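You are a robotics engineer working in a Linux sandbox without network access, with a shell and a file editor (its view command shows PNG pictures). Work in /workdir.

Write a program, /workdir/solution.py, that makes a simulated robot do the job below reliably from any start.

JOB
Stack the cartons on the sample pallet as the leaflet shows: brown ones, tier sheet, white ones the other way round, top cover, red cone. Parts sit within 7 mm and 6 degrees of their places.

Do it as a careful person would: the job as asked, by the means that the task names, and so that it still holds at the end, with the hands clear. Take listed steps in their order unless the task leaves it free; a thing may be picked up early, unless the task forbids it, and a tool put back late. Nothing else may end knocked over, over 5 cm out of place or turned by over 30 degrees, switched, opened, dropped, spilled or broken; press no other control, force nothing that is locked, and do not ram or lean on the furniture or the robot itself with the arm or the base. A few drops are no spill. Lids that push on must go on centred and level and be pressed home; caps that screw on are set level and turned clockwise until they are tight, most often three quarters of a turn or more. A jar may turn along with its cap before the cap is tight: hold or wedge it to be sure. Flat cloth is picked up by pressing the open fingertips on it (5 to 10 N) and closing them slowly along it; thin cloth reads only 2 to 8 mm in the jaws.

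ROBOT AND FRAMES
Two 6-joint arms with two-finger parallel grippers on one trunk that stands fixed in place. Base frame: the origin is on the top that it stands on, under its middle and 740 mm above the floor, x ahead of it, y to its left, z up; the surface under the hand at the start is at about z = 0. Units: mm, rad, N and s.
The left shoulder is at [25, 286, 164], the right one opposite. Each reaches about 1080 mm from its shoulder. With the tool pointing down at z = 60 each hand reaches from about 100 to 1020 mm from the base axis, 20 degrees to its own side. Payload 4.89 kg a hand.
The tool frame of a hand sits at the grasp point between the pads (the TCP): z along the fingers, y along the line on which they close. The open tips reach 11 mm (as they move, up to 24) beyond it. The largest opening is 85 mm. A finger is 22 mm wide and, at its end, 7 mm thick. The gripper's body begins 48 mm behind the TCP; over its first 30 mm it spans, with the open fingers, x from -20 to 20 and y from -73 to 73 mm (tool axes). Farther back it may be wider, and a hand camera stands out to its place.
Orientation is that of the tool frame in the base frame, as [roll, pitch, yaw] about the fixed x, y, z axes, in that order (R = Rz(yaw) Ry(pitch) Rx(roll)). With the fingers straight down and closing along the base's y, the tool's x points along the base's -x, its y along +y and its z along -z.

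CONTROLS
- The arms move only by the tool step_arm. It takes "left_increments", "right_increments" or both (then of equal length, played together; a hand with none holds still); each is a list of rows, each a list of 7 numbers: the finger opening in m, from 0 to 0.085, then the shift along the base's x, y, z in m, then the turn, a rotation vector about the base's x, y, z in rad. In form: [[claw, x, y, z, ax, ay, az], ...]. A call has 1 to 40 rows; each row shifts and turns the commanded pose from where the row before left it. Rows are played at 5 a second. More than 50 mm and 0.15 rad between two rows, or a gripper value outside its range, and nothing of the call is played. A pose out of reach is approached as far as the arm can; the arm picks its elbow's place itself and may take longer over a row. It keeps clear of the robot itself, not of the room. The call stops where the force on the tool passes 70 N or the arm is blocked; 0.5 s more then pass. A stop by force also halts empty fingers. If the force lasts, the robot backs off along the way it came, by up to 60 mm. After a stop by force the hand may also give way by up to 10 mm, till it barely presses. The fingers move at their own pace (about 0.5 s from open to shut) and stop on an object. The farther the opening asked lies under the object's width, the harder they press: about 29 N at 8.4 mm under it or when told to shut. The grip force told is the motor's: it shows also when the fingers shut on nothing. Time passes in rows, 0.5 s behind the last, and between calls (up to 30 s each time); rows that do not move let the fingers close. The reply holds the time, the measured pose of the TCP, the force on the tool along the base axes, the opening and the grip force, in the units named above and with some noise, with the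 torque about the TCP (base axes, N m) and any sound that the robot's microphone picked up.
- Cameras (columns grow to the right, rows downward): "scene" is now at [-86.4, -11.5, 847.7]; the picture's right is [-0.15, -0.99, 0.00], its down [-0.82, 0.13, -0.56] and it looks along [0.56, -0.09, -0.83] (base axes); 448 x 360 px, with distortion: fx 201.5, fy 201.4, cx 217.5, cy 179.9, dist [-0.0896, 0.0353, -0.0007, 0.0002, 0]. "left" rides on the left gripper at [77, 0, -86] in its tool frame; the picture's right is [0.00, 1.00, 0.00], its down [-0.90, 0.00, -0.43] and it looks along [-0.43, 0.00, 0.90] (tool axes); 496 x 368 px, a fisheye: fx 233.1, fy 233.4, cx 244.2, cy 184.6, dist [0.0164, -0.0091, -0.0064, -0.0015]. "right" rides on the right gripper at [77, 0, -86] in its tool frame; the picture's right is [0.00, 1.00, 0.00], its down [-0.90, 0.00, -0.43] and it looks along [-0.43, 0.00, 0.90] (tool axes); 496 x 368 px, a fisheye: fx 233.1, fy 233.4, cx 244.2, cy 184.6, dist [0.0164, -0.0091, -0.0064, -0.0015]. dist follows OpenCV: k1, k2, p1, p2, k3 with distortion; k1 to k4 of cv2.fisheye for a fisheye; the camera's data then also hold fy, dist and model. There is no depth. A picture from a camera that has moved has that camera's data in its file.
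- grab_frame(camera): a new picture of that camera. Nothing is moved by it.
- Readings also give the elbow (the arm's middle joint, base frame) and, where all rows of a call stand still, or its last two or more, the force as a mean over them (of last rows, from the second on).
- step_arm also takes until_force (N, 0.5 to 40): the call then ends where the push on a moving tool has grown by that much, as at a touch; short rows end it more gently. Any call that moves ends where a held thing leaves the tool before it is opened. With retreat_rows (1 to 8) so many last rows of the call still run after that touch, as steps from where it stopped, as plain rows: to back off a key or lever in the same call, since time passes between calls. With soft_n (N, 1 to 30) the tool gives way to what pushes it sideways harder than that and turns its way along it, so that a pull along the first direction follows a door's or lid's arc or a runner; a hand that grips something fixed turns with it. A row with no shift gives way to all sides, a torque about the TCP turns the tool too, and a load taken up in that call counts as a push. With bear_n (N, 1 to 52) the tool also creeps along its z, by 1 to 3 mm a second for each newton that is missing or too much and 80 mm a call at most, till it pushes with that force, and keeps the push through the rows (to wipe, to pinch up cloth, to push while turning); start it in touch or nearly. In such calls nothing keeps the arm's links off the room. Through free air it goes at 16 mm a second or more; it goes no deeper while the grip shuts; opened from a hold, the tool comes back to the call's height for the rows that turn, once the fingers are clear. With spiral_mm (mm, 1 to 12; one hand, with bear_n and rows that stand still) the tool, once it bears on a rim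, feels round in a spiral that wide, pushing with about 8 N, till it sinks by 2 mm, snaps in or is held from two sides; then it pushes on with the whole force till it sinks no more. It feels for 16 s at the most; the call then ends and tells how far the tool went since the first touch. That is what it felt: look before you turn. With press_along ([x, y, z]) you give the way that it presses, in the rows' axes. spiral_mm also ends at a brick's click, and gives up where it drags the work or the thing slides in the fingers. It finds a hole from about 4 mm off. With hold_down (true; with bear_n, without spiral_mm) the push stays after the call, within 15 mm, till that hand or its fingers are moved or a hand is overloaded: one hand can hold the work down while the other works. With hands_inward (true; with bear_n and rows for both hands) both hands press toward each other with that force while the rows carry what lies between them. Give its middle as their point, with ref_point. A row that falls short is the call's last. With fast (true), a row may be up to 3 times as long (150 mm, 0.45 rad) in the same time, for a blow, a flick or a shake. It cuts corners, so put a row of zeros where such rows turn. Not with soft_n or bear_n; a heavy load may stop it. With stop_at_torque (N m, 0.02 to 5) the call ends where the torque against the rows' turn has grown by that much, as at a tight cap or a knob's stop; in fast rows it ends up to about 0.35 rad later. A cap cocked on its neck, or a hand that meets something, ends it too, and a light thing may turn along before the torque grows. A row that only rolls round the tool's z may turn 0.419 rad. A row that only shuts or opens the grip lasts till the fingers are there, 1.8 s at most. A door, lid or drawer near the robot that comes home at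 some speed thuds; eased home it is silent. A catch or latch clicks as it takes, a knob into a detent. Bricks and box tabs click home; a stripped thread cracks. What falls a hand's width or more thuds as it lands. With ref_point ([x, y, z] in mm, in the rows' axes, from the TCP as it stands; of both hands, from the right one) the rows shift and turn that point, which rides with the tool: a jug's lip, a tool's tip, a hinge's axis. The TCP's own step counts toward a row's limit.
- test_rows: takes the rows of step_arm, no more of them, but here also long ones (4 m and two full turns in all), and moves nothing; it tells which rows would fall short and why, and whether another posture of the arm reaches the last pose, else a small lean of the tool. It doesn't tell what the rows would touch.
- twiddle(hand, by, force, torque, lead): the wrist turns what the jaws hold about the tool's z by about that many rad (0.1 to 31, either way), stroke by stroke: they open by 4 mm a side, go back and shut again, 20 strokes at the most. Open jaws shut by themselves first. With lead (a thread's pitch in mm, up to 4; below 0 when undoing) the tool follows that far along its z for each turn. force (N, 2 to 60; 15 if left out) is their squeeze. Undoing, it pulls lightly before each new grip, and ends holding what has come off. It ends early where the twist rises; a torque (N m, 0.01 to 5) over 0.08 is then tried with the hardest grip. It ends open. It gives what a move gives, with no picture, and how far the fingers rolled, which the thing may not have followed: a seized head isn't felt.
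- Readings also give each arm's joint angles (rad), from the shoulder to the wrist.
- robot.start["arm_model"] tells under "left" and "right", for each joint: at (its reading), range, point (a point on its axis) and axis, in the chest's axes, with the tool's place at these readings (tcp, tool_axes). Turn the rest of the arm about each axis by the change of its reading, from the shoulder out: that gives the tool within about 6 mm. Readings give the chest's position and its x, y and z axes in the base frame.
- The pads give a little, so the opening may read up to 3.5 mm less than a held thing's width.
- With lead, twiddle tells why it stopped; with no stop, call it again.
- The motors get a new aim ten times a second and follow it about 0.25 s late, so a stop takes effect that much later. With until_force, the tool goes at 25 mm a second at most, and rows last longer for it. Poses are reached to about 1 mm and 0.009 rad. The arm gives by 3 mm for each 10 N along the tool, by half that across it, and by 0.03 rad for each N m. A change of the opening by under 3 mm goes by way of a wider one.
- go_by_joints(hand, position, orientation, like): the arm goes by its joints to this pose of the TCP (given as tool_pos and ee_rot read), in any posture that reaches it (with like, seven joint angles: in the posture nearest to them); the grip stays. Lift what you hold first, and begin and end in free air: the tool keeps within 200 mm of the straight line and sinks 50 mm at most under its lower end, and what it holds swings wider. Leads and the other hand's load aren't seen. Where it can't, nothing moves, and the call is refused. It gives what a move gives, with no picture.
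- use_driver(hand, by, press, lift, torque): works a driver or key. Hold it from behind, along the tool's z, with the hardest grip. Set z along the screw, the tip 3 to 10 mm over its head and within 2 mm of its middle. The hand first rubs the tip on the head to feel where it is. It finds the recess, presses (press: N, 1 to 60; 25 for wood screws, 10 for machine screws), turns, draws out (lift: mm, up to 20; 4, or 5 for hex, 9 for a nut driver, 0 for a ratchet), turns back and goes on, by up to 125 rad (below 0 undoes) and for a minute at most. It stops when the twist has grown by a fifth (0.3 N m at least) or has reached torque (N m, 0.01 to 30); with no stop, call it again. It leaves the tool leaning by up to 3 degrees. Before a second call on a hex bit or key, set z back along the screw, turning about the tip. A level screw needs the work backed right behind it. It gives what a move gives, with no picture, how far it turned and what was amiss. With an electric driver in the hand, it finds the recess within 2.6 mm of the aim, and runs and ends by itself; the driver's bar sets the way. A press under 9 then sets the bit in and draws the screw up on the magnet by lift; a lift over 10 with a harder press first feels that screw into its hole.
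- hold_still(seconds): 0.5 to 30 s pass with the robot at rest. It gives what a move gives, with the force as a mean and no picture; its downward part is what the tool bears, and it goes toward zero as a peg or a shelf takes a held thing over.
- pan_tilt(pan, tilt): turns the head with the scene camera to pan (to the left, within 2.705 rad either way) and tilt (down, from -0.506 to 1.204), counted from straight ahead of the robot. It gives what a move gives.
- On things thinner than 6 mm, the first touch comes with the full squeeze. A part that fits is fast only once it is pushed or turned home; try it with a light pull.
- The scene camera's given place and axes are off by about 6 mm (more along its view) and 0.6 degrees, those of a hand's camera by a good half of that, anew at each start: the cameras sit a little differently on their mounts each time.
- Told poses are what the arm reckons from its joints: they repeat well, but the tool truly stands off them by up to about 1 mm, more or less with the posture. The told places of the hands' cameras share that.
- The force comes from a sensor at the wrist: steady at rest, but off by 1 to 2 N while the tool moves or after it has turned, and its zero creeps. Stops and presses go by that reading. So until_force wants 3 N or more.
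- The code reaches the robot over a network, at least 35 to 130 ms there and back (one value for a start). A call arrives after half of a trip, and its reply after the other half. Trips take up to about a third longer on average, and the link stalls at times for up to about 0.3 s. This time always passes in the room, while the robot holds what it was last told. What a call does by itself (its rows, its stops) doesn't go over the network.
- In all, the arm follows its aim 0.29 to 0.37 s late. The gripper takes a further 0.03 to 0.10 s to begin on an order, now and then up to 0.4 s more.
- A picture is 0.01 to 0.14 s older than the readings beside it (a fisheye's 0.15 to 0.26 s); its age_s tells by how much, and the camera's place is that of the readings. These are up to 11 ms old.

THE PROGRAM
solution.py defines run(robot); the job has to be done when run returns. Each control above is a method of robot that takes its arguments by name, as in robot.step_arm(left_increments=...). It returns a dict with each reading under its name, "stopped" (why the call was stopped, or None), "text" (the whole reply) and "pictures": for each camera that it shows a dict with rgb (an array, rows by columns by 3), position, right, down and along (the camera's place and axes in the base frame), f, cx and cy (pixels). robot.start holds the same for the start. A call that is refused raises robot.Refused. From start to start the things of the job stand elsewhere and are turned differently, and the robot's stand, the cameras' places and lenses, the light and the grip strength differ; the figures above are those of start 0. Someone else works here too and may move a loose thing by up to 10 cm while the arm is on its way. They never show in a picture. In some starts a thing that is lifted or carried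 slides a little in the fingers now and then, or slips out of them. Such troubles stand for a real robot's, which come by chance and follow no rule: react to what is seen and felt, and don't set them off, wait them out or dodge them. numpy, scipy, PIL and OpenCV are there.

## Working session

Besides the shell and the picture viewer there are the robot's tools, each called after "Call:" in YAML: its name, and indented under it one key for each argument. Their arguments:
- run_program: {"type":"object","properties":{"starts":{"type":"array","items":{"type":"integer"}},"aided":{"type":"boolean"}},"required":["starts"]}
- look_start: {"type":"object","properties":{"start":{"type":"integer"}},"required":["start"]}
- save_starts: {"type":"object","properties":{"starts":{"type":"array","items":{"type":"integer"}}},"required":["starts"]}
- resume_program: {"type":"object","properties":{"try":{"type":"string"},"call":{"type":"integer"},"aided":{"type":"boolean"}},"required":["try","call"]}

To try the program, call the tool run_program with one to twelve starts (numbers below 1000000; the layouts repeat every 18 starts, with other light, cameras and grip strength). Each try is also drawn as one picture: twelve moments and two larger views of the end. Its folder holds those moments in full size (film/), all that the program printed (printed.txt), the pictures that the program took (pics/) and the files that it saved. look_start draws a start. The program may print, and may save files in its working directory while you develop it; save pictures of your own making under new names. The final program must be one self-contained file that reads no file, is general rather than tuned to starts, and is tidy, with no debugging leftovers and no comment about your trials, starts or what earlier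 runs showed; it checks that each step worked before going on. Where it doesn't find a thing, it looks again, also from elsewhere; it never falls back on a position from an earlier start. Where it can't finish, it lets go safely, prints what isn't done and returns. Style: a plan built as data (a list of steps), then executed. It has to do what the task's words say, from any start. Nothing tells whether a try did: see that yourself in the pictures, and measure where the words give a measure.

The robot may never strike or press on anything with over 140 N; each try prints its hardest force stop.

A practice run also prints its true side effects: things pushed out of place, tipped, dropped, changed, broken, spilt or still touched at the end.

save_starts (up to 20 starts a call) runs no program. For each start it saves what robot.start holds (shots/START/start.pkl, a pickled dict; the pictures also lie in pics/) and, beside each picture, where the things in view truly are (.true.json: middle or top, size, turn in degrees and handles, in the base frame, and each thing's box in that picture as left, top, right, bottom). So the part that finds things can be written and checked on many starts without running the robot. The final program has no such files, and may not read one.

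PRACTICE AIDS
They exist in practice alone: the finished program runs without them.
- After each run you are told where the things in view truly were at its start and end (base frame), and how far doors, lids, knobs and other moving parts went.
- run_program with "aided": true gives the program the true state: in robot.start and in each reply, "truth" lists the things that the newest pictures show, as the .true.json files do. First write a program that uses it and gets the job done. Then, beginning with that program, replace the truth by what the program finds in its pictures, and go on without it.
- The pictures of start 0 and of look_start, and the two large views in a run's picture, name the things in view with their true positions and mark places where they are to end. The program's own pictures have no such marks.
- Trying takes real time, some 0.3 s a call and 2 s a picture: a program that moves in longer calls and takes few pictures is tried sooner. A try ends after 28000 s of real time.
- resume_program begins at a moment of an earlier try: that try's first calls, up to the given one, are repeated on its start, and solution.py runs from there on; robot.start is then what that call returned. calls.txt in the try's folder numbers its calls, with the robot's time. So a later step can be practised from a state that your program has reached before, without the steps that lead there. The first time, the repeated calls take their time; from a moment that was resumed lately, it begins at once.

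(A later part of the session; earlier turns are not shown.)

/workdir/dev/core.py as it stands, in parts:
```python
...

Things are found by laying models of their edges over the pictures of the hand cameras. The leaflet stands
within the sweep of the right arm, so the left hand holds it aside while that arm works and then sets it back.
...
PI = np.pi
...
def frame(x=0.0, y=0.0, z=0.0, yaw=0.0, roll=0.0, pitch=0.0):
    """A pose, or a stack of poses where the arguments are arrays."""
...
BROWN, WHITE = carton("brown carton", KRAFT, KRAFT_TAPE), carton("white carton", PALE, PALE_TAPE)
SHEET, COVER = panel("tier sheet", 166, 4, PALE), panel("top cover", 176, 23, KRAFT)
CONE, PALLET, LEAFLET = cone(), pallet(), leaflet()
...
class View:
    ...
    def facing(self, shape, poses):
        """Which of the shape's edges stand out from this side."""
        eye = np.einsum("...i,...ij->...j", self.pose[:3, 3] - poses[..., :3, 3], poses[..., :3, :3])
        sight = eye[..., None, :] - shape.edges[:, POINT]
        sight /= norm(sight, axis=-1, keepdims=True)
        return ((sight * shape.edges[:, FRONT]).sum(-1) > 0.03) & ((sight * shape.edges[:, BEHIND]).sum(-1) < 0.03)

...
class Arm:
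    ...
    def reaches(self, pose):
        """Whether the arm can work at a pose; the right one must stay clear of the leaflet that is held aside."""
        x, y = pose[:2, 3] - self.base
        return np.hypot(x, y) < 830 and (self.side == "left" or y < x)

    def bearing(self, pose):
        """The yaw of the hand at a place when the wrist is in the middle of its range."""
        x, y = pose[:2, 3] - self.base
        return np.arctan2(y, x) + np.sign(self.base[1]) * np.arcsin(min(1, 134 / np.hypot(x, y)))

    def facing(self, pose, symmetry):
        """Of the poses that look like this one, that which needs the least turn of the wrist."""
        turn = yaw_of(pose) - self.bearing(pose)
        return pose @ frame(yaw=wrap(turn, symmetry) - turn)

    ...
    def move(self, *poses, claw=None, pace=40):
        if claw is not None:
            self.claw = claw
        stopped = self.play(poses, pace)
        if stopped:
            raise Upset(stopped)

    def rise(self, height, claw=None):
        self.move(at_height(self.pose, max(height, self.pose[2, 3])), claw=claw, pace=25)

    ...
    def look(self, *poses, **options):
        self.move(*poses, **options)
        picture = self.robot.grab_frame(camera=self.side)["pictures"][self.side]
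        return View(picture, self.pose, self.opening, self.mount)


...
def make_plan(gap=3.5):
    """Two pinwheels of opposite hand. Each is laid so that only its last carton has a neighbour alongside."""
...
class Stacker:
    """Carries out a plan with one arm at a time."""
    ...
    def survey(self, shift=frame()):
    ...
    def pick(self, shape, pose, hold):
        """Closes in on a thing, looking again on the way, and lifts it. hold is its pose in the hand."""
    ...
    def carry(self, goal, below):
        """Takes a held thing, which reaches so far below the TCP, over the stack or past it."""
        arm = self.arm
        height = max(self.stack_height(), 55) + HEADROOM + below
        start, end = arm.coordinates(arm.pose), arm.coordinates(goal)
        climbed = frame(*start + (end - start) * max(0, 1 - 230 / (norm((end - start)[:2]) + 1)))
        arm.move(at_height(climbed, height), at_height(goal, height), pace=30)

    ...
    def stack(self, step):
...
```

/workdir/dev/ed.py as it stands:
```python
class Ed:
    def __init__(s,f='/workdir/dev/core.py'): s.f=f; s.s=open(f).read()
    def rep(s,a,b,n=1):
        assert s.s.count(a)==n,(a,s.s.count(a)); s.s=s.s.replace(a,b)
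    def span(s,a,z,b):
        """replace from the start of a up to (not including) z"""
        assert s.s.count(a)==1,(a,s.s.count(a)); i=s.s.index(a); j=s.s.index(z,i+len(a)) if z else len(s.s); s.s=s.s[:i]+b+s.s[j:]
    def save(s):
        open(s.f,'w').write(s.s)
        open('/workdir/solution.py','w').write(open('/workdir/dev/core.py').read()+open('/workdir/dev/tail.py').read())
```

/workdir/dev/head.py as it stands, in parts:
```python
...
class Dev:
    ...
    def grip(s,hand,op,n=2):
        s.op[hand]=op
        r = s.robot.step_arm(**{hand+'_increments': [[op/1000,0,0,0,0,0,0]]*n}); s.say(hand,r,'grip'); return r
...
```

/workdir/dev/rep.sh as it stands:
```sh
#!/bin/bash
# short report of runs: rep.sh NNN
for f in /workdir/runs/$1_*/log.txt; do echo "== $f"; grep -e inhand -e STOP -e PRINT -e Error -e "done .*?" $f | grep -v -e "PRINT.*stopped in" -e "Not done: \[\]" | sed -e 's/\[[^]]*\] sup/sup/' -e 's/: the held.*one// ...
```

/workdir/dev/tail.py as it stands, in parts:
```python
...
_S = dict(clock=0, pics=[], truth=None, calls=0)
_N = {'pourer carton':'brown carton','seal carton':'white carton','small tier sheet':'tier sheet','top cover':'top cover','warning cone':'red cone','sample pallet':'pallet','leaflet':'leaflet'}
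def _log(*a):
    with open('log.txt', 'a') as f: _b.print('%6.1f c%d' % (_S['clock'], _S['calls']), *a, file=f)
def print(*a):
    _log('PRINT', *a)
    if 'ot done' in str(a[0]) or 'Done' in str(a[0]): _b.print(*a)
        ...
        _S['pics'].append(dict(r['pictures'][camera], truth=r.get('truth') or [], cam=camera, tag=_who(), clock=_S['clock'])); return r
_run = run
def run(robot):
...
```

```bash
cd /workdir && dev/rep.sh 016
```

```text
== /workdir/runs/016_start55/log.txt
== /workdir/runs/016_start61/log.txt
== /workdir/runs/016_start62/log.txt
 309.4 c160 PRINT white carton 2: the white carton is not where it was
== /workdir/runs/016_start63/log.txt
 135.0 c60 PRINT brown carton 2: the brown carton is not where it was
 388.9 c216 PRINT white carton 4: the leaflet is not back in its place
 420.5 c232 PRINT white carton 4: the leaflet is not back in its place
== /workdir/runs/016_start64/log.txt
 190.9 c95   done xx?........
 196.3 c100 PRINT brown carton 3: the brown carton is not where it was
== /workdir/runs/016_start65/log.txt
== /workdir/runs/016_start66/log.txt
  85.5 c40 PRINT brown carton 2: the brown carton is not where it was
 107.0 c51 PRINT brown carton 2: the brown carton is not where it was
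 128.4 c62 PRINT brown carton 2: the brown carton is not where it was
 435.0 c241 PRINT white carton 4: the white carton is not where it was
 453.0 c252 PRINT white carton 4: the white carton is not where it was
 471.1 c263 PRINT white carton 4: the white carton is not where it was
 489.4 c274 PRINT white carton 4: the white carton is not where it was
 507.9 c285 PRINT white carton 4: the white carton is not where it was
 526.1 c296 PRINT white carton 4: the white carton is not where it was
 544.8 c307 PRINT white carton 4: the white carton is not where it was
 551.1 c310 PRINT Not done: ['white carton 4', 'top cover', 'red cone']
== /workdir/runs/016_start67/log.txt
 387.2 c215   STOP stopped in row 11 (left hand) [580.4, 164.5, 209.3] ['heard: thud']
== /workdir/runs/016_start68/log.txt
  94.2 c40 PRINT brown carton 2: the brown carton is not where it was
 117.7 c51 PRINT brown carton 2: the brown carton is not where it was
 255.5 c117   done xx?........
 261.5 c122 PRINT brown carton 3: the brown carton is not where it was
 273.7 c128   done ?xx........
 280.0 c133 PRINT brown carton 1: the brown carton is not where it was
 328.1 c159   done xx??.......
 336.1 c164 PRINT brown carton 3: the brown carton is not where it was
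 377.0 c190   done xxxx?......
 536.1 c251 PRINT tier sheet: no tier sheet is to be seen
 715.8 c346   done xxxxxxx?x..
 723.9 c351 PRINT white carton 3: the white carton is not where it was
 733.2 c357   done xxxxxxx??..
 741.1 c362 PRINT white carton 3: the white carton is not where it was
 752.0 c368   done xxxxxxx??..
 758.1 c373 PRINT white carton 3: the white carton is not where it was
 767.5 c379   done xxxxxxx??..
 796.4 c390 PRINT Not done: ['white carton 3', 'white carton 4', 'top cover', 'red cone']
== /workdir/runs/016_start69/log.txt
 202.6 c100 PRINT brown carton 4: the brown carton is not where it was
 248.8 c126   done xx?x.......
 279.0 c146   done xxx?.......
 308.9 c166   done xx?x.......
 564.8 c324   STOP stopped in row 11 (left hand) [479.6, 80.6, 254.3] ['heard: thud']
== /workdir/runs/016_start70/log.txt
== /workdir/runs/016_start71/log.txt
```

```bash
cd /workdir && for n in 62 63 64 66 68 69; do echo == $n; grep -e " pic " runs/016_start$n/log.txt | awk '{for(i=1;i<=NF;i++) if($i=="sup" && $(i+1)<0.62) print}' | sed 's/\[[^]]*\] sup/sup/' | cut -c1-130 | head -14; done; grep -e find -e "op 2\.[0-9] " -e "op 3\.[0-9] " runs/016_start63/log.txt | cut -c1-170; grep -B4 "done.*?" runs/016_start69/log.txt | cut -c1-150
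```

```text
== 62
 197.2 c95     calibrate pic 26 tier sheet sup 0.51 ev 13 ERR [-3.5  4.  -0.  -2.6] tilt 0
 197.2 c95     calibrate pic 26 tier sheet sup 0.31 ev -10 ERR [ 4.5  3.2 -0.   3.6] tilt 0
 197.2 c95     calibrate pic 26 tier sheet sup 0.51 ev 13 ERR [-3.5  3.9 -0.  -2.6] tilt 0
 197.2 c95     calibrate pic 26 tier sheet sup 0.32 ev -10 ERR [-4.2 -3.4 -0.   3.5] tilt 0
 309.4 c160     pick pic 43 white carton sup 0.00 ev -inf ERR [39.3 84.8 -0.5  2.5] tilt 0
== 63
 135.0 c60     pick pic 18 brown carton sup 0.00 ev -inf ERR [-3.6 65.3 -0.5 -0.5] tilt 0
 387.0 c214     find pic 56 leaflet sup 0.55 ev 7 ERR [ -1.6   5.4 -11.5  -0.5] tilt 3
 388.9 c216     find pic 57 leaflet sup 0.57 ev 8 ERR [ -1.9   2.9 -11.5  -0.1] tilt 3
 390.6 c218     find pic 58 leaflet sup 0.59 ev 9 ERR [-20.5  -7.4 -11.5   4.6] tilt 3
 392.4 c220     find pic 59 leaflet sup 0.56 ev 8 ERR [-20.7  -8.3 -11.5   4.8] tilt 3
 418.8 c230     find pic 60 leaflet sup 0.57 ev 8 ERR [ -2.1   2.8 -11.5   0.2] tilt 3
 420.5 c232     find pic 61 leaflet sup 0.58 ev 9 ERR [ -2.2   0.6 -11.5   0.2] tilt 3
 422.2 c234     find pic 62 leaflet sup 0.57 ev 8 ERR [-21.6  -7.7 -11.5   4.8] tilt 3
 424.1 c236     find pic 63 leaflet sup 0.55 ev 8 ERR [ -2.    3.2 -11.5   0.1] tilt 3
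== 64
 196.3 c100     pick pic 28 brown carton sup 0.54 ev 14 ERR [-16.9   1.8  -3.9   0. ] tilt 0
 266.3 c146     inspect pic 40 tier sheet sup 0.53 ev 15 ERR [ 1.7  1.4 -3.4 -1.3] tilt 0
== 66
  56.1 c20     pick pic 7 brown carton sup 0.56 ev 16 ERR [-0.4 -3.9 -0.5 -0.2] tilt 0
  85.5 c40     pick pic 12 brown carton sup 0.54 ev 14 ERR [ 3.7 -0.4 -0.5 -0.5] tilt 0
 107.0 c51     pick pic 16 brown carton sup 0.54 ev 14 ERR [ 3.4 -1.1 -0.5 -0.4] tilt 0
 128.4 c62     pick pic 20 brown carton sup 0.55 ev 14 ERR [ 3.8 -0.9 -0.5  0.1] tilt 0
 150.0 c73     pick pic 24 brown carton sup 0.57 ev 16 ERR [ 0.7 -0.4 -0.5  0.1] tilt 0
 217.4 c108     calibrate pic 33 tier sheet sup 0.56 ev 20 ERR [ 1.3 -0.3  0.   1.2] tilt 0
 217.4 c108     calibrate pic 33 tier sheet sup 0.55 ev 18 ERR [-0.7  1.2  0.  -2. ] tilt 0
 435.0 c241     pick pic 66 white carton sup 0.55 ev 14 ERR [ 3.2  0.7 -0.5 -0.2] tilt 0
 453.0 c252     pick pic 70 white carton sup 0.54 ev 13 ERR [ 3.1  1.  -0.5  0.4] tilt 0
 471.1 c263     pick pic 74 white carton sup 0.55 ev 14 ERR [ 3.3  0.6 -0.5 -0.2] tilt 0
 489.4 c274     pick pic 78 white carton sup 0.53 ev 12 ERR [ 3.2  0.4 -0.5  0.4] tilt 0
 507.9 c285     pick pic 82 white carton sup 0.53 ev 13 ERR [ 0.  -0.2 -0.5  0.4] tilt 0
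 526.1 c296     pick pic 86 white carton sup 0.52 ev 11 ERR [ 0.3  0.2 -0.5  0.9] tilt 0
 544.8 c307     pick pic 90 white carton sup 0.51 ev 11 ERR [ 3.9  0.6 -0.5  0.4] tilt 0
== 68
  61.5 c20     pick pic 7 brown carton sup 0.59 ev 19 ERR [-0.4  4.7 -0.5 -0.1] tilt 0
  94.2 c40     pick pic 12 brown carton sup 0.44 ev 3 ERR [-17.2   9.   -0.5  -0.3] tilt 0
 117.7 c51     pick pic 16 brown carton sup 0.47 ev 7 ERR [ 0.8  8.3 -0.5 -0.8] tilt 0
 143.3 c62     pick pic 20 brown carton sup 0.57 ev 17 ERR [ 0.5  4.8 -0.5 -0.2] tilt 0
 261.5 c122     pick pic 36 brown carton sup 0.45 ev 5 ERR [ 1.   0.4 -5.9  0.1] tilt 0
 280.0 c133     pick pic 40 brown carton sup 0.47 ev 7 ERR [ 1.1 -1.4 -5.9 -0.2] tilt 0
 336.1 c164     pick pic 49 brown carton sup 0.48 ev 8 ERR [ 6.  -1.4 -5.9  0.2] tilt 0
 377.0 c190     inspect pic 56 tier sheet sup 0.46 ev 6 ERR [ 1.6 -0.1 -5.4 -1.8] tilt 0
 562.2 c262     pick pic 78 white carton sup 0.57 ev 17 ERR [-4.7  1.7 -0.5 -0.5] tilt 0
 723.9 c351     pick pic 99 white carton sup 0.49 ev 9 ERR [ 1.  -1.1 -5.9  0. ] tilt 0
 741.1 c362     pick pic 103 white carton sup 0.50 ev 10 ERR [ 0.3  6.4 -5.9  0.3] tilt 0
 758.1 c373     pick pic 107 white carton sup 0.48 ev 7 ERR [-4.3  0.3 -5.9  0.1] tilt 0
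== 69
  57.5 c20     pick pic 7 brown carton sup 0.61 ev 20 ERR [ 1.2 -3.4 -0.5 -0.6] tilt 0
  87.1 c40     pick pic 12 brown carton sup 0.57 ev 16 ERR [ 4.3  0.1 -0.5 -0.1] tilt 0
 154.7 c75     calibrate pic 21 tier sheet sup 0.58 ev 21 ERR [ 2.8  2.1 -0.  -2. ] tilt 0
 154.7 c75     calibrate pic 21 tier sheet sup 0.38 ev -3 ERR [ 1.9 -4.1 -0.  -2.6] tilt 0
 154.7 c75     calibrate pic 21 tier sheet sup 0.57 ev 21 ERR [ 2.8  2.1 -0.  -2.1] tilt 0
 154.7 c75     calibrate pic 21 tier sheet sup 0.37 ev -3 ERR [-2.   3.8 -0.  -2.8] tilt 0
 202.6 c100     pick pic 28 brown carton sup 0.00 ev -inf ERR [-29.1 -80.4  -0.5  -3.3] tilt 0
 458.0 c259     pick pic 68 white carton sup 0.61 ev 20 ERR [ 0.5  0.3 -0.5  0.1] tilt 0
 490.9 c279     pick pic 73 white carton sup 0.58 ev 17 ERR [ 1.4 -0.1 -0.5  0.2] tilt 0
  81.4 c38     find pic 11 leaflet [ 218.4 -247.5    0.     1.4   -0.     0. ] sup 0.92 ev 22 ERR [-0.6  0.5 -0.5  0.4] tilt 0
 378.4 c210     feel True short by [ 0.2 -1.  35.7] op 3.2 grip 40.3 F [0.7, 0.8, -2.6] [-0.12, 0.2, -0.09]
 387.0 c214     find pic 56 leaflet [ 219.4 -214.6    0.     7.5   -0.    -0. ] sup 0.55 ev 7 ERR [ -1.6   5.4 -11.5  -0.5] tilt 3
 388.9 c216     find pic 57 leaflet [ 219.1 -217.1    0.     7.9    0.     0. ] sup 0.57 ev 8 ERR [ -1.9   2.9 -11.5  -0.1] tilt 3
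 390.6 c218     find pic 58 leaflet [ 200.5 -227.4   -0.    12.6    0.    -0. ] sup 0.59 ev 9 ERR [-20.5  -7.4 -11.5   4.6] tilt 3
 392.4 c220     find pic 59 leaflet [ 200.3 -228.3   -0.    12.8   -0.    -0. ] sup 0.56 ev 8 ERR [-20.7  -8.3 -11.5   4.8] tilt 3
 410.1 c226     feel True short by [-0.1 -0.1 22. ] op 3.2 grip 40.2 F [-0.2, 0.6, -2.6] [-0.09, 0.13, -0.03]
 418.8 c230     find pic 60 leaflet [ 212.9 -212.2    0.     6.2    0.    -0. ] sup 0.57 ev 8 ERR [ -2.1   2.8 -11.5   0.2] tilt 3
 420.5 c232     find pic 61 leaflet [ 212.8 -214.4   -0.     6.2    0.    -0. ] sup 0.58 ev 9 ERR [ -2.2   0.6 -11.5   0.2] tilt 3
 422.2 c234     find pic 62 leaflet [ 193.4 -222.7   -0.    10.8    0.     0. ] sup 0.57 ev 8 ERR [-21.6  -7.7 -11.5   4.8] tilt 3
 424.1 c236     find pic 63 leaflet [ 213.  -211.8    0.     6.1    0.    -0. ] sup 0.55 ev 8 ERR [ -2.    3.2 -11.5   0.1] tilt 3
 426.5 c238     find pic 64 leaflet [ 209.4 -204.2    0.    10.7    0.    -0. ] sup 0.66 ev 12 ERR [ -5.6  10.8 -11.5   4.7] tilt 3
 444.5 c244     feel True short by [-1.6 -0.3  9. ] op 2.8 grip 40.4 F [-0.4, 0.7, -3.0] [-0.17, -0.17, 0.09]
 453.2 c248     find pic 65 leaflet [ 213.  -245.4    0.     3.4    0.     0. ] sup 0.80 ev 19 ERR [ 1.  -0.4 -0.5 -0.6] tilt 0
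 248.8 c126     inspect pic 35 brown carton [ 492.4 -207.4   93.6   -0.4    0.    -0. ] sup 0.78 ev 37 ERR [-0.6 -0.4  2.1 -0.4] tilt 0
 248.8 c126     inspect pic 35 brown carton [ 463.4 -123.5   93.6  -89.9    0.     0. ] sup 0.87 ev 41 ERR [ 0.4 -0.5  2.1  0.1] tilt 0
 248.8 c126     inspect pic 35 brown carton [542.2 -94.7  93.6 179.9  -0.    0. ] sup 0.87 ev 37 ERR [-4.8 -1.7  2.1 -0.1] tilt 0
 248.8 c126     inspect pic 35 brown carton [ 576.4 -177.7   93.6   90.1   -0.    -0. ] sup 0.89 ev 47 ERR [-0.6 -0.7  2.1  0.1] tilt 0
 248.8 c126   done xx?x.......
--
 279.0 c146     inspect pic 40 brown carton [ 492.7 -206.6   93.6   -0.3    0.    -0. ] sup 0.86 ev 44 ERR [-0.3  0.4  2.1 -0.3] tilt 0
 279.0 c146     inspect pic 40 brown carton [ 462.6 -122.7   93.6  -90.1    0.     0. ] sup 0.75 ev 34 ERR [-0.4  0.3  2.1 -0.1] tilt 0
 279.0 c146     inspect pic 40 brown carton [ 546.6  -93.6   93.6 -179.8   -0.    -0. ] sup 0.88 ev 42 ERR [-0.4 -0.6  2.1  0.2] tilt 0
 279.0 c146     inspect pic 40 brown carton [ 575.6 -172.2   93.6   90.2   -0.    -0. ] sup 0.93 ev 42 ERR [-1.4  4.8  2.1  0.2] tilt 0
 279.0 c146   done xxx?.......
--
 308.9 c166     inspect pic 45 brown carton [ 492.7 -207.4   93.6   -0.3    0.    -0. ] sup 0.80 ev 39 ERR [-0.3 -0.4  2.1 -0.3] tilt 0
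 308.9 c166     inspect pic 45 brown carton [ 463.4 -123.5   93.6  -90.     0.     0. ] sup 0.87 ev 42 ERR [ 0.4 -0.5  2.1 -0. ] tilt 0
 308.9 c166     inspect pic 45 brown carton [ 542.3  -94.5   93.6 -179.9   -0.     0. ] sup 0.91 ev 41 ERR [-4.7 -1.5  2.1  0.1] tilt 0
 308.9 c166     inspect pic 45 brown carton [ 576.2 -177.5   93.6   90.1   -0.    -0. ] sup 0.87 ev 45 ERR [-0.8 -0.5  2.1  0.1] tilt 0
 308.9 c166   done xx?x.......
```

```bash
cd /workdir && grep "  calib " runs/016*/log.txt | sed 's/sup.*ERR//' | cut -c14-170
```

```text
t55/log.txt:  29.9 c15   calib pallet [ 520.5 -149.8   38.4    0.     0.    -0. ]  [0.5 0.2 2.4 0. ] tilt 0 mount [ 2.4 -0.6 -0.2  0.5 -0.3  0. ]
t55/log.txt: 157.4 c75   calib tier sheet [ 464.6 -384.7   22.  -180.     0.    -0. ]  [-0.4  0.3 -0.   0. ] tilt 0 mount [-2.8  1.3 -7.8 -0.1 -0.3  0.1]
t61/log.txt:  30.2 c15   calib pallet [ 519.9 -150.4   36.     0.1    0.     0. ]  [-0.1 -0.4 -0.   0.1] tilt 0 mount [-1.   3.8  1.  -0.1  0.5 -0. ]
t61/log.txt: 157.4 c75   calib tier sheet [ 465.7 -385.3   22.    -0.    -0.    -0. ]  [ 0.7 -0.3  0.  -0. ] tilt 0 mount [ 0.7 -2.   1.2  0.2  0.1  0.3]
t62/log.txt:  32.7 c15   calib pallet [ 520.7 -150.7   36.     0.     0.     0. ]  [ 0.7 -0.7 -0.   0. ] tilt 0 mount [ 1.1  6.2  1.7  0.2  0.1 -0. ]
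t62/log.txt: 197.2 c95   calib tier sheet [ 465.2 -385.3   22.   180.     0.    -0. ]  [ 0.2 -0.3 -0.  -0. ] tilt 0 mount [ -4.    7.6 -10.4   0.    0.1   0.
t63/log.txt:  30.4 c15   calib pallet [ 519.9 -149.7   36.    -0.     0.     0. ]  [-0.1  0.3 -0.  -0. ] tilt 0 mount [-2.  -1.6 -2.2 -0.2 -0.3  0.1]
t63/log.txt: 120.0 c55   calib tier sheet [ 464.6 -384.6   22.    -0.     0.     0. ]  [-0.4  0.4 -0.  -0. ] tilt 0 mount [ 2.1  0.7 -1.   0.3  0.3  0. ]
t64/log.txt:  28.1 c15   calib pallet [ 520.4 -200.2   32.6   -0.     0.     0. ]  [ 0.4 -0.2 -3.4 -0. ] tilt 0 mount [-0.2 -2.9 -1.4 -0.1 -0.2 -0.1]
t64/log.txt: 118.5 c55   calib tier sheet [ 465.5 -434.3   22.  -179.9    0.     0. ]  [0.5 0.7 0.  0.1] tilt 0 mount [-1.8 -0.6  3.8 -0.3 -0.1  0. ]
t65/log.txt:  30.6 c15   calib pallet [ 519.8 -199.5   36.     0.     0.     0. ]  [-0.2  0.5 -0.   0. ] tilt 0 mount [ 1.8 -3.3 -1.7 -0.1 -0.2  0. ]
t65/log.txt: 121.3 c55   calib tier sheet [ 465.4 -435.3   22.   179.9    0.     0. ]  [ 0.4 -0.3  0.  -0.1] tilt 0 mount [-2.3  0.1  3.2  0.2 -0.2 -0.3]
t66/log.txt:  29.4 c15   calib pallet [ 519.9 -150.2   38.7  179.9   -0.     0. ]  [-0.1 -0.2  2.7 -0.1] tilt 0 mount [ 1.7  6.5  3.  -0.4 -0.1 -0.3]
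t66/log.txt: 217.4 c108   calib tier sheet [ 465.3 -384.5   22.    -0.1   -0.    -0. ]  [ 0.3  0.5  0.  -0.1] tilt 0 mount [-0.8 -1.6  4.9 -0.4  0.1  0. ]
t67/log.txt:  29.4 c15   calib pallet [ 520.2 -150.8   36.    -0.1    0.     0. ]  [ 0.2 -0.8 -0.  -0.1] tilt 0 mount [-1.1 -1.4 -1.3 -0.  -0.1  0.1]
t67/log.txt: 153.2 c75   calib tier sheet [ 464.4 -385.6   22.    -0.1    0.     0. ]  [-0.6 -0.6 -0.  -0.1] tilt 0 mount [ 0.2  2.2 -2.7 -0.  -0.2  0.2]
t68/log.txt:  32.0 c15   calib pallet [ 519.6 -149.5   30.6 -179.9   -0.    -0. ]  [-0.4  0.5 -5.4  0.1] tilt 0 mount [-0.2 -1.1 -0.6 -0.2 -0.1  0.3]
t68/log.txt: 214.1 c97   calib tier sheet [ 464.5 -385.4   22.   180.    -0.    -0. ]  [-0.5 -0.4 -0.  -0. ] tilt 0 mount [ 0.2  1.2 -2.   0.2  0.1  0.4]
t69/log.txt:  30.8 c15   calib pallet [ 520.2 -150.2   38.6   -0.1    0.    -0. ]  [ 0.2 -0.2  2.6 -0.1] tilt 0 mount [3.9 1.8 0.5 0.3 0.1 0.1]
t69/log.txt: 154.7 c75   calib tier sheet [ 464.9 -385.    22.    -0.1   -0.     0. ]  [-0.1  0.  -0.  -0.1] tilt 0 mount [ -3.8  -0.6 -11.1   0.2  -0.1   0.
t70/log.txt:  29.8 c15   calib pallet [ 520.5 -149.8   33.8   -0.     0.     0. ]  [ 0.5  0.2 -2.2 -0. ] tilt 0 mount [ 3.   0.4  0.3 -0.  -0.1 -0.3]
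t70/log.txt: 124.0 c55   calib tier sheet [ 464.8 -384.7   22.    -0.1    0.     0. ]  [-0.2  0.3 -0.  -0.1] tilt 0 mount [ 4.2  1.4 -2.3 -0.1  0.1  0.1]
t71/log.txt:  31.9 c15   calib pallet [ 519.9 -150.2   37.4   -0.     0.    -0. ]  [-0.1 -0.2  1.4 -0. ] tilt 0 mount [-2.4  0.   0.1  0.1  0.   0.2]
t71/log.txt: 164.8 c81   calib tier sheet [ 464.9 -384.5   22.   179.9   -0.    -0. ]  [-0.1  0.5 -0.  -0.1] tilt 0 mount [-5.2 -1.3 -2.1  0.2 -0.2 -0.1]
```

```bash
cd /workdir && python - <<'E'
import pickle,cv2,numpy as np
P=pickle.load(open('runs/015_start55/pics.pkl','rb'))
print(len(P),[p['tag'] for p in P[36:]])
for t in P[40]['truth']:
    if 'carton' in t['name'] or 'sheet' in t['name']: print(t)
Q=pickle.load(open('runs/016_start70/pics.pkl','rb'))
ims=[cv2.resize(p['rgb'][y:y+210,x:x+220,::-1],None,fx=3,fy=3,interpolation=cv2.INTER_CUBIC) for p,x,y in ((P[40],130,0),(P[36],130,0))]
cv2.imwrite('dev/t.png',np.hstack(ims))
E
```

```text
43 ['inspect', 'pick', 'pick', 'lay', 'inspect', 'find', 'find']
{'name': 'pourer carton', 'centre': [543.0, -68.0, 64.0], 'size': [110.0, 50.0, 55.0], 'yaw': -26.0, 'tilt': 0, 'foot_top_z': [36.0, 91.0]}
{'name': 'pourer carton', 'centre': [409.0, -235.0, 54.0], 'size': [110.0, 50.0, 55.0], 'yaw': -170.0, 'tilt': 35, 'foot_top_z': [0.0, 108.0]}
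{'name': 'pourer carton', 'centre': [488.0, -178.0, 64.0], 'size': [110.0, 50.0, 55.0], 'yaw': -31.0, 'tilt': 0, 'foot_top_z': [36.0, 91.0]}
{'name': 'pourer carton', 'centre': [373.0, -110.0, 25.0], 'size': [110.0, 50.0, 55.0], 'yaw': 76.0, 'tilt': 90, 'foot_top_z': [0.0, 50.0]}
{'name': 'seal carton', 'centre': [651.0, 184.0, 28.0], 'size': [110.0, 50.0, 55.0], 'yaw': 177.0, 'tilt': 0, 'foot_top_z': [0.0, 55.0]}
{'name': 'seal carton', 'centre': [498.0, -102.0, 64.0], 'size': [110.0, 50.0, 55.0], 'yaw': -26.0, 'tilt': 0, 'foot_top_z': [36.0, 91.0]}
{'name': 'seal carton', 'centre': [630.0, 358.0, 28.0], 'size': [110.0, 50.0, 55.0], 'yaw': 124.0, 'tilt': 0, 'foot_top_z': [0.0, 55.0]}
{'name': 'seal carton', 'centre': [494.0, -94.0, 119.0], 'size': [110.0, 50.0, 55.0], 'yaw': -180.0, 'tilt': 0, 'foot_top_z': [91.0, 146.0]}
{'name': 'small tier sheet', 'centre': [354.0, -136.0, 62.0], 'size': [166.0, 166.0, 4.0], 'yaw': 104.0, 'tilt': 32, 'foot_top_z': [0.0, 124.0]}
```

View /workdir/dev/t.png

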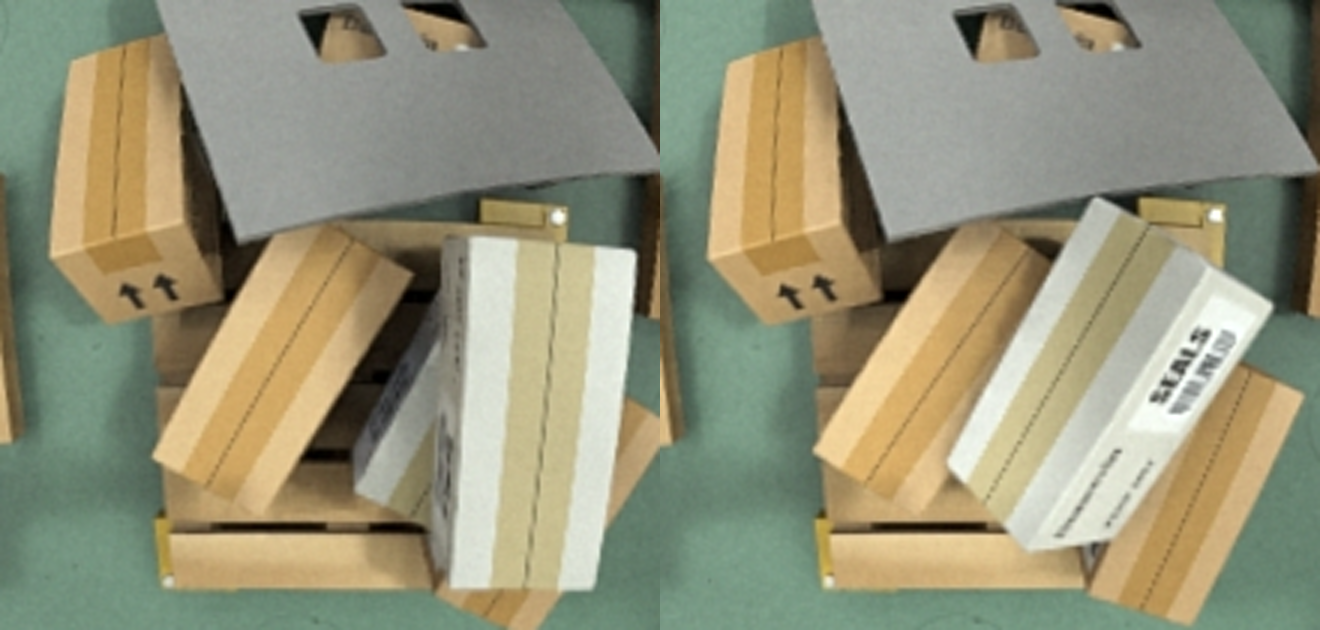

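```bash
cd /workdir && python - <<'E'
import sys; sys.path.insert(0,'dev')
from ed import Ed
e=Ed()
e.rep('LEVEL = np.array([20, 20, 0.01, 0.2, 1e-4, 1e-4])','LEVEL = np.array([20, 20, 0, 0.2, 0, 0])')
e.rep('MOUNT = np.array([4, 4, 4,','MOUNT = np.array([4, 4, 6,')
e.rep('frame(-54, 40, 264,','frame(-54, 0, 264,')
e.rep('self.lift = 45','self.lift = 58')
e.rep('thing.pose[2, 3] + 25)','thing.pose[2, 3] + 35)')
e.save()
E
cp dev/core.py dev/core_v1.py
cat > dev/drop.py <<'E'

def _run(robot):
    plan = make_plan(); s = Stacker(robot, plan); arm = s.left
    rng = np.random.default_rng(int(robot.start['pictures']['left']['f'] * 100))
    s.right.rise(400); s.right.move(s.right.way_out[-1]); s.survey()
    things = [t for t in s.loose if arm.reaches(t.pose)]
    things.sort(key=lambda t: [BROWN, WHITE, CONE, COVER, SHEET].index(t.shape))
    n = 0
    if things[1].shape is BROWN and rng.random() < 0.8:
        s.stack(plan[0]); things = [t for t in things if t in s.loose]
    s.stack_height = lambda: 95 if n < 2 else 125
    for t in things:
        try:
            hold = frame(0, 0, -t.shape.grip.height)
            s.pick(t.shape, t.pose, hold); arm.rise(arm.pose[2, 3] + 85)
            a = [-0.5, 1.2, 0.2, 2.0, 1.4, 1.6, 1.6][n] + rng.uniform(-.3, .3); r = rng.uniform(80, 112) / max(abs(np.cos(a)), abs(np.sin(a))) + 30 * (t.shape is COVER)
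            goal = frame(*s.deck[:2, 3] + r * np.array([np.cos(a), np.sin(a)]), 0, rng.uniform(-PI, PI)); goal = arm.facing(goal, PI)
            s.carry(goal, t.shape.size[2] + t.shape.grip.height); arm.move(claw=t.shape.grip.opening); n += 1
            c = goal[:2, 3] + rng.uniform(-30, 30, 2)
            for turn in (-1.6, 0, 1.6):
                arm.look(frame(*c, 260, arm.bearing(goal) + turn) @ frame(-20), claw=85); _S['pics'][-1].update(tag='drop', c=c, shape=t.shape.name)
            _log('DROP', t.shape.name, [(u['name'][:6], u['centre'], u['tilt']) for u in _S['truth'] if _N.get(u['name']) == t.shape.name and norm(u['centre'][:2] - c) < 160])
        except Upset as u: _log('UPSET', u); arm.rise(200, claw=85)
E
cat dev/core.py dev/tail.py dev/drop.py | sed 's/^_run = run/pass/' > solution.py
```

```text
(no output)
```

Call:
run_program:
  starts: [54,57,58,62,63,66,68]
  aided: true

```text
start 54: the program ran to its end; ended at 223 s after 120 calls; force stops 0; side effects: none; picture: runs/017_start54/film.png
truly, at the start (base frame, mm): pourer carton middle [681.0, -215.0, 28.0], turned -113.0 degrees; pourer carton middle [643.0, -36.0, 28.0], turned 169.0 degrees; pourer carton middle [632.0, -372.0, 28.0], turned -149.0 degrees; pourer carton middle [657.0, 75.0, 28.0], turned -177.0 degrees; seal carton middle [624.0, 147.0, 28.0], turned -1.0 degrees; seal carton middle [645.0, -499.0, 28.0], turned 44.0 degrees; seal carton middle [597.0, 301.0, 28.0], turned -150.0 degrees; seal carton middle [648.0, -663.0, 28.0], turned -131.0 degrees; small tier sheet middle [465.0, -435.0, 20.0], turned 90.0 degrees; top cover middle [392.0, 40.0, 12.0], turned 171.0 degrees; warning cone middle [350.0, 225.0, 35.0], turned -56.0 degrees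; sample pallet middle [520.0, -200.0, 18.0], turned 90.0 degrees; leaflet middle [252.0, -318.0, 133.0], turned 94.0 degrees
truly, at the end (base frame, mm): pourer carton middle [682.0, -215.0, 28.0], turned -112.0 degrees; pourer carton middle [493.0, -257.0, 64.0], turned -180.0 degrees; pourer carton middle [632.0, -372.0, 28.0], turned -149.0 degrees; pourer carton middle [617.0, -277.0, 62.0], turned 98.0 degrees; seal carton middle [610.0, -60.0, 25.0], turned -21.0 degrees; seal carton middle [645.0, -499.0, 28.0], turned 44.0 degrees; seal carton middle [601.0, -184.0, 73.0], turned 170.0 degrees; seal carton middle [648.0, -663.0, 28.0], turned -131.0 degrees; small tier sheet middle [465.0, -435.0, 20.0], turned 90.0 degrees; top cover middle [517.0, -65.0, 61.0], turned 177.0 degrees; warning cone middle [485.0, -41.0, 19.0], turned 95.0 degrees; sample pallet middle [520.0, -200.0, 18.0], turned 90.0 degrees; leaflet middle [252.0, -318.0, 133.0], turned 94.0 degrees

start 57: the program ran to its end; ended at 218 s after 120 calls; force stops 0; side effects: none; picture: runs/017_start57/film.png
truly, at the start (base frame, mm): pourer carton middle [685.0, -240.0, 28.0], turned -48.0 degrees; pourer carton middle [643.0, 29.0, 28.0], turned -13.0 degrees; pourer carton middle [637.0, -376.0, 28.0], turned 150.0 degrees; pourer carton middle [606.0, 127.0, 28.0], turned 8.0 degrees; seal carton middle [631.0, 344.0, 28.0], turned 175.0 degrees; seal carton middle [664.0, -500.0, 28.0], turned -168.0 degrees; seal carton middle [652.0, 241.0, 28.0], turned -175.0 degrees; seal carton middle [602.0, -647.0, 28.0], turned 28.0 degrees; small tier sheet middle [465.0, -385.0, 20.0], turned 90.0 degrees; top cover middle [357.0, 115.0, 12.0], turned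 180.0 degrees; warning cone middle [423.0, 290.0, 35.0], turned -151.0 degrees; sample pallet middle [520.0, -150.0, 18.0], turned 90.0 degrees; leaflet middle [243.0, -233.0, 133.0], turned 89.0 degrees
truly, at the end (base frame, mm): pourer carton middle [686.0, -240.0, 28.0], turned -48.0 degrees; pourer carton middle [494.0, -206.0, 64.0], turned 0.0 degrees; pourer carton middle [637.0, -376.0, 28.0], turned 151.0 degrees; pourer carton middle [545.0, -282.0, 34.0], turned -6.0 degrees; seal carton middle [637.0, -124.0, 51.0], turned 180.0 degrees; seal carton middle [664.0, -500.0, 28.0], turned -168.0 degrees; seal carton middle [607.0, -6.0, 25.0], turned 166.0 degrees; seal carton middle [602.0, -647.0, 28.0], turned 28.0 degrees; small tier sheet middle [450.0, -394.0, 20.0], turned 89.0 degrees; top cover middle [495.0, -2.0, 51.0], turned 169.0 degrees; warning cone middle [463.0, 28.0, 19.0], turned -88.0 degrees; sample pallet middle [520.0, -150.0, 18.0], turned 90.0 degrees; leaflet middle [243.0, -233.0, 133.0], turned 89.0 degrees

start 58: the program ran to its end; ended at 226 s after 120 calls; force stops 0; side effects: none; picture: runs/017_start58/film.png
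truly, at the start (base frame, mm): pourer carton middle [687.0, -218.0, 28.0], turned 74.0 degrees; pourer carton middle [681.0, -49.0, 28.0], turned 116.0 degrees; pourer carton middle [666.0, -409.0, 28.0], turned -148.0 degrees; pourer carton middle [612.0, 105.0, 28.0], turned -126.0 degrees; seal carton middle [625.0, 300.0, 28.0], turned 160.0 degrees; seal carton middle [499.0, -620.0, 28.0], turned -2.0 degrees; seal carton middle [352.0, 295.0, 28.0], turned -84.0 degrees; seal carton middle [627.0, -544.0, 28.0], turned 63.0 degrees; small tier sheet middle [465.0, -385.0, 20.0], turned 90.0 degrees; top cover middle [426.0, 92.0, 12.0], turned 11.0 degrees; warning cone middle [484.0, 304.0, 35.0], turned 102.0 degrees; sample pallet middle [520.0, -150.0, 18.0], turned 90.0 degrees
truly, at the end (base frame, mm): pourer carton middle [690.0, -219.0, 28.0], turned 76.0 degrees; pourer carton middle [493.0, -207.0, 64.0], turned 180.0 degrees; pourer carton middle [666.0, -409.0, 28.0], turned -148.0 degrees; pourer carton middle [628.0, -244.0, 55.0], turned 74.0 degrees; seal carton middle [605.0, -132.0, 64.0], turned 169.0 degrees; seal carton middle [499.0, -620.0, 28.0], turned -2.0 degrees; seal carton middle [607.0, -3.0, 25.0], turned -16.0 degrees; seal carton middle [627.0, -544.0, 28.0], turned 63.0 degrees; small tier sheet middle [465.0, -385.0, 20.0], turned 90.0 degrees; top cover middle [513.0, 17.0, 59.0], turned -8.0 degrees; warning cone middle [473.0, -21.0, 42.0], turned 3.0 degrees; sample pallet middle [520.0, -150.0, 18.0], turned 90.0 degrees; leaflet middle [193.0, -40.0, 133.0], turned 95.0 degrees

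start 62: the program ran to its end; ended at 253 s after 130 calls; force stops 0; side effects: none; picture: runs/017_start62/film.png
truly, at the start (base frame, mm): pourer carton middle [674.0, -378.0, 28.0], turned -154.0 degrees; pourer carton middle [639.0, 26.0, 28.0], turned 4.0 degrees; pourer carton middle [381.0, -202.0, 28.0], turned 81.0 degrees; pourer carton middle [630.0, 106.0, 28.0], turned 176.0 degrees; seal carton middle [703.0, 218.0, 28.0], turned -65.0 degrees; seal carton middle [668.0, -475.0, 28.0], turned -177.0 degrees; seal carton middle [536.0, 302.0, 28.0], turned -121.0 degrees; seal carton middle [507.0, -546.0, 28.0], turned 6.0 degrees; small tier sheet middle [465.0, -385.0, 20.0], turned 90.0 degrees; top cover middle [442.0, 67.0, 12.0], turned 85.0 degrees; warning cone middle [399.0, 215.0, 35.0], turned -76.0 degrees; sample pallet middle [520.0, -150.0, 18.0], turned 90.0 degrees
truly, at the end (base frame, mm): pourer carton middle [674.0, -378.0, 28.0], turned -154.0 degrees; pourer carton middle [614.0, -7.0, 25.0], turned -16.0 degrees; pourer carton middle [493.0, -207.0, 64.0], turned -180.0 degrees; pourer carton middle [666.0, -235.0, 25.0], turned 86.0 degrees; seal carton middle [502.0, 28.0, 25.0], turned -38.0 degrees; seal carton middle [668.0, -475.0, 28.0], turned -177.0 degrees; seal carton middle [638.0, -136.0, 51.0], turned -180.0 degrees; seal carton middle [507.0, -546.0, 28.0], turned 6.0 degrees; small tier sheet middle [465.0, -385.0, 20.0], turned 90.0 degrees; top cover middle [499.0, -24.0, 57.0], turned -11.0 degrees; warning cone middle [409.0, 218.0, 35.0], turned -89.0 degrees; sample pallet middle [520.0, -150.0, 18.0], turned 90.0 degrees; leaflet middle [205.0, -141.0, 133.0], turned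 98.0 degrees

start 63: the program ran to its end; ended at 192 s after 100 calls; force stops 0; side effects: seal carton on the floor; picture: runs/017_start63/film.png
truly, at the start (base frame, mm): pourer carton middle [637.0, -318.0, 28.0], turned 178.0 degrees; pourer carton middle [683.0, -157.0, 28.0], turned -86.0 degrees; pourer carton middle [642.0, -398.0, 28.0], turned 169.0 degrees; pourer carton middle [657.0, 23.0, 28.0], turned 55.0 degrees; seal carton middle [644.0, 148.0, 28.0], turned -5.0 degrees; seal carton middle [673.0, -490.0, 28.0], turned 172.0 degrees; seal carton middle [691.0, 307.0, 28.0], turned -62.0 degrees; seal carton middle [473.0, -527.0, 28.0], turned 3.0 degrees; small tier sheet middle [465.0, -385.0, 20.0], turned 90.0 degrees; top cover middle [349.0, 86.0, 12.0], turned -97.0 degrees; warning cone middle [520.0, 312.0, 35.0], turned -143.0 degrees; sample pallet middle [520.0, -150.0, 18.0], turned 90.0 degrees
truly, at the end (base frame, mm): pourer carton middle [637.0, -318.0, 28.0], turned 178.0 degrees; pourer carton middle [685.0, -157.0, 28.0], turned -84.0 degrees; pourer carton middle [642.0, -398.0, 28.0], turned 169.0 degrees; pourer carton middle [631.0, -196.0, 53.0], turned -86.0 degrees; seal carton middle [527.0, -34.0, 52.0], turned -90.0 degrees; seal carton middle [673.0, -490.0, 28.0], turned 172.0 degrees; seal carton middle [473.0, -527.0, 28.0], turned 3.0 degrees; small tier sheet middle [465.0, -385.0, 20.0], turned 90.0 degrees; top cover middle [585.0, -33.0, 62.0], turned -71.0 degrees; warning cone middle [347.0, -65.0, 25.0], turned 67.0 degrees; sample pallet middle [520.0, -150.0, 18.0], turned 90.0 degrees; leaflet middle [219.0, -248.0, 133.0], turned 91.0 degrees

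start 66: the program ran to its end; ended at 219 s after 120 calls; force stops 0; side effects: none; picture: runs/017_start66/film.png
truly, at the start (base frame, mm): pourer carton middle [689.0, -231.0, 28.0], turned -170.0 degrees; pourer carton middle [677.0, -121.0, 28.0], turned 81.0 degrees; pourer carton middle [666.0, -361.0, 28.0], turned -92.0 degrees; pourer carton middle [669.0, 96.0, 28.0], turned 173.0 degrees; seal carton middle [644.0, 215.0, 28.0], turned -172.0 degrees; seal carton middle [643.0, -467.0, 28.0], turned 171.0 degrees; seal carton middle [678.0, -7.0, 28.0], turned -15.0 degrees; seal carton middle [473.0, -551.0, 28.0], turned 21.0 degrees; small tier sheet middle [465.0, -385.0, 20.0], turned 90.0 degrees; top cover middle [398.0, 262.0, 12.0], turned 41.0 degrees; warning cone middle [646.0, 318.0, 35.0], turned 10.0 degrees; sample pallet middle [520.0, -150.0, 18.0], turned 90.0 degrees; leaflet middle [191.0, -144.0, 133.0], turned 89.0 degrees
truly, at the end (base frame, mm): pourer carton middle [689.0, -231.0, 28.0], turned -170.0 degrees; pourer carton middle [491.0, -207.0, 64.0], turned 180.0 degrees; pourer carton middle [666.0, -361.0, 28.0], turned -92.0 degrees; pourer carton middle [571.0, -266.0, 50.0], turned 61.0 degrees; seal carton middle [632.0, -134.0, 53.0], turned 180.0 degrees; seal carton middle [643.0, -467.0, 28.0], turned 171.0 degrees; seal carton middle [611.0, -6.0, 25.0], turned -16.0 degrees; seal carton middle [473.0, -551.0, 28.0], turned 21.0 degrees; small tier sheet middle [462.0, -388.0, 20.0], turned 89.0 degrees; top cover middle [493.0, -2.0, 51.0], turned -12.0 degrees; warning cone middle [458.0, 27.0, 19.0], turned 110.0 degrees; sample pallet middle [520.0, -150.0, 18.0], turned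 90.0 degrees; leaflet middle [191.0, -144.0, 133.0], turned 89.0 degrees

start 68: the program ran to its end; ended at 205 s after 100 calls; force stops 0; side effects: none; picture: runs/017_start68/film.png
truly, at the start (base frame, mm): pourer carton middle [637.0, -296.0, 28.0], turned -178.0 degrees; pourer carton middle [610.0, 29.0, 28.0], turned -94.0 degrees; pourer carton middle [628.0, -649.0, 28.0], turned 155.0 degrees; pourer carton middle [667.0, -153.0, 28.0], turned -93.0 degrees; seal carton middle [655.0, 137.0, 28.0], turned 170.0 degrees; seal carton middle [629.0, -419.0, 28.0], turned 136.0 degrees; seal carton middle [558.0, 322.0, 28.0], turned 3.0 degrees; seal carton middle [512.0, -595.0, 28.0], turned -91.0 degrees; small tier sheet middle [465.0, -385.0, 20.0], turned 90.0 degrees; top cover middle [454.0, 74.0, 12.0], turned -171.0 degrees; warning cone middle [664.0, 245.0, 35.0], turned 9.0 degrees; sample pallet middle [520.0, -150.0, 18.0], turned 90.0 degrees; leaflet middle [199.0, -164.0, 133.0], turned 91.0 degrees
truly, at the end (base frame, mm): pourer carton middle [637.0, -296.0, 28.0], turned -178.0 degrees; pourer carton middle [601.0, -194.0, 64.0], turned -80.0 degrees; pourer carton middle [628.0, -649.0, 28.0], turned 155.0 degrees; pourer carton middle [667.0, -153.0, 28.0], turned -93.0 degrees; seal carton middle [527.0, -36.0, 52.0], turned 90.0 degrees; seal carton middle [629.0, -419.0, 28.0], turned 136.0 degrees; seal carton middle [629.0, -44.0, 49.0], turned -144.0 degrees; seal carton middle [512.0, -595.0, 28.0], turned -91.0 degrees; small tier sheet middle [465.0, -385.0, 20.0], turned 90.0 degrees; top cover middle [579.0, 16.0, 69.0], turned -59.0 degrees; warning cone middle [318.0, -36.0,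 19.0], turned 85.0 degrees; sample pallet middle [520.0, -150.0, 18.0], turned 90.0 degrees; leaflet middle [199.0, -164.0, 133.0], turned 91.0 degrees
```

```bash
cd /workdir && cat dev/core.py dev/tail.py > solution.py; grep -e DROP -e UPSET runs/017*/log.txt | cut -c10-200
```

```text
start54/log.txt: 100.9 c52 DROP brown carton [('pourer', [682.0, -215.0, 28.0], 0), ('pourer', [493.0, -257.0, 64.0], 0), ('pourer', [632.0, -372.0, 28.0], 0), ('pourer', [617.0, -277.0, 62.0
start54/log.txt: 130.3 c69 DROP white carton [('seal c', [610.0, -60.0, 25.0], 90)]
start54/log.txt: 161.9 c86 DROP white carton [('seal c', [610.0, -60.0, 25.0], 90), ('seal c', [601.0, -183.0, 73.0], 10)]
start54/log.txt: 192.6 c103 DROP red cone [('warnin', [486.0, -39.0, 35.0], 93)]
start54/log.txt: 222.5 c120 DROP top cover [('top co', [517.0, -65.0, 61.0], 25)]
start57/log.txt: 100.8 c52 DROP brown carton [('pourer', [686.0, -240.0, 28.0], 0), ('pourer', [494.0, -206.0, 64.0], 0), ('pourer', [545.0, -282.0, 34.0], 64)]
start57/log.txt: 129.5 c69 DROP white carton [('seal c', [607.0, -6.0, 25.0], 90)]
start57/log.txt: 159.9 c86 DROP white carton [('seal c', [636.0, -124.0, 52.0], 30), ('seal c', [607.0, -6.0, 25.0], 90)]
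start57/log.txt: 188.9 c103 DROP red cone [('warnin', [465.0, 28.0, 19.0], 103)]
start57/log.txt: 217.8 c120 DROP top cover [('top co', [495.0, -2.0, 51.0], 8)]
start58/log.txt: 105.6 c52 DROP brown carton [('pourer', [690.0, -219.0, 28.0], 0), ('pourer', [493.0, -207.0, 64.0], 0), ('pourer', [628.0, -244.0, 55.0], 33)]
start58/log.txt: 136.8 c69 DROP white carton [('seal c', [607.0, -3.0, 25.0], 90)]
start58/log.txt: 168.0 c86 DROP white carton [('seal c', [605.0, -132.0, 64.0], 0), ('seal c', [607.0, -3.0, 25.0], 90)]
start58/log.txt: 197.1 c103 DROP red cone [('warnin', [470.0, 2.0, 39.0], 66)]
start58/log.txt: 226.0 c120 DROP top cover [('top co', [513.0, 17.0, 59.0], 25)]
start62/log.txt: 114.0 c52 DROP brown carton [('pourer', [493.0, -207.0, 64.0], 0), ('pourer', [666.0, -235.0, 25.0], 90)]
start62/log.txt: 143.5 c69 DROP brown carton [('pourer', [613.0, -7.0, 25.0], 90), ('pourer', [493.0, -207.0, 64.0], 0)]
start62/log.txt: 175.8 c86 DROP white carton [('seal c', [636.0, -136.0, 52.0], 31)]
start62/log.txt: 207.9 c103 DROP white carton [('seal c', [486.0, -37.0, 60.0], 9), ('seal c', [636.0, -136.0, 52.0], 31)]
start62/log.txt: 222.5 c112 UPSET stopped in row 6 (left hand): the held thing left the tool; the commanded pose is now the measured one
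start62/log.txt: 253.2 c130 DROP top cover [('top co', [499.0, -24.0, 57.0], 5)]
start63/log.txt:  75.7 c32 DROP brown carton [('pourer', [637.0, -318.0, 28.0], 0), ('pourer', [683.0, -157.0, 28.0], 0), ('pourer', [603.0, -195.0, 64.0], 0)]
start63/log.txt: 103.6 c49 DROP white carton [('seal c', [533.0, -64.0, 64.0], 0)]
start63/log.txt: 132.5 c66 DROP white carton [('seal c', [533.0, -64.0, 64.0], 0)]
start63/log.txt: 161.7 c83 DROP red cone [('warnin', [347.0, -65.0, 25.0], 108)]
start63/log.txt: 192.1 c100 DROP top cover [('top co', [585.0, -33.0, 62.0], 37)]
start66/log.txt: 105.0 c52 DROP brown carton [('pourer', [689.0, -231.0, 28.0], 0), ('pourer', [491.0, -207.0, 64.0], 0), ('pourer', [666.0, -361.0, 28.0], 0), ('pourer', [571.0, -266.0, 50.0
start66/log.txt: 132.0 c69 DROP white carton [('seal c', [611.0, -6.0, 25.0], 90)]
start66/log.txt: 161.1 c86 DROP white carton [('seal c', [632.0, -134.0, 53.0], 34), ('seal c', [611.0, -6.0, 25.0], 90)]
start66/log.txt: 190.8 c103 DROP red cone [('warnin', [456.0, 24.0, 19.0], 103)]
start66/log.txt: 218.9 c120 DROP top cover [('top co', [493.0, -2.0, 51.0], 9)]
start68/log.txt:  81.4 c32 DROP brown carton [('pourer', [637.0, -296.0, 28.0], 0), ('pourer', [602.0, -194.0, 64.0], 0), ('pourer', [667.0, -153.0, 28.0], 0)]
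start68/log.txt: 110.6 c49 DROP white carton [('seal c', [533.0, -64.0, 64.0], 0)]
start68/log.txt: 140.3 c66 DROP white carton [('seal c', [530.0, -65.0, 64.0], 0), ('seal c', [629.0, -44.0, 49.0], 90)]
start68/log.txt: 170.1 c83 DROP red cone []
start68/log.txt: 204.8 c100 DROP top cover [('top co', [579.0, 16.0, 69.0], 29)]
```

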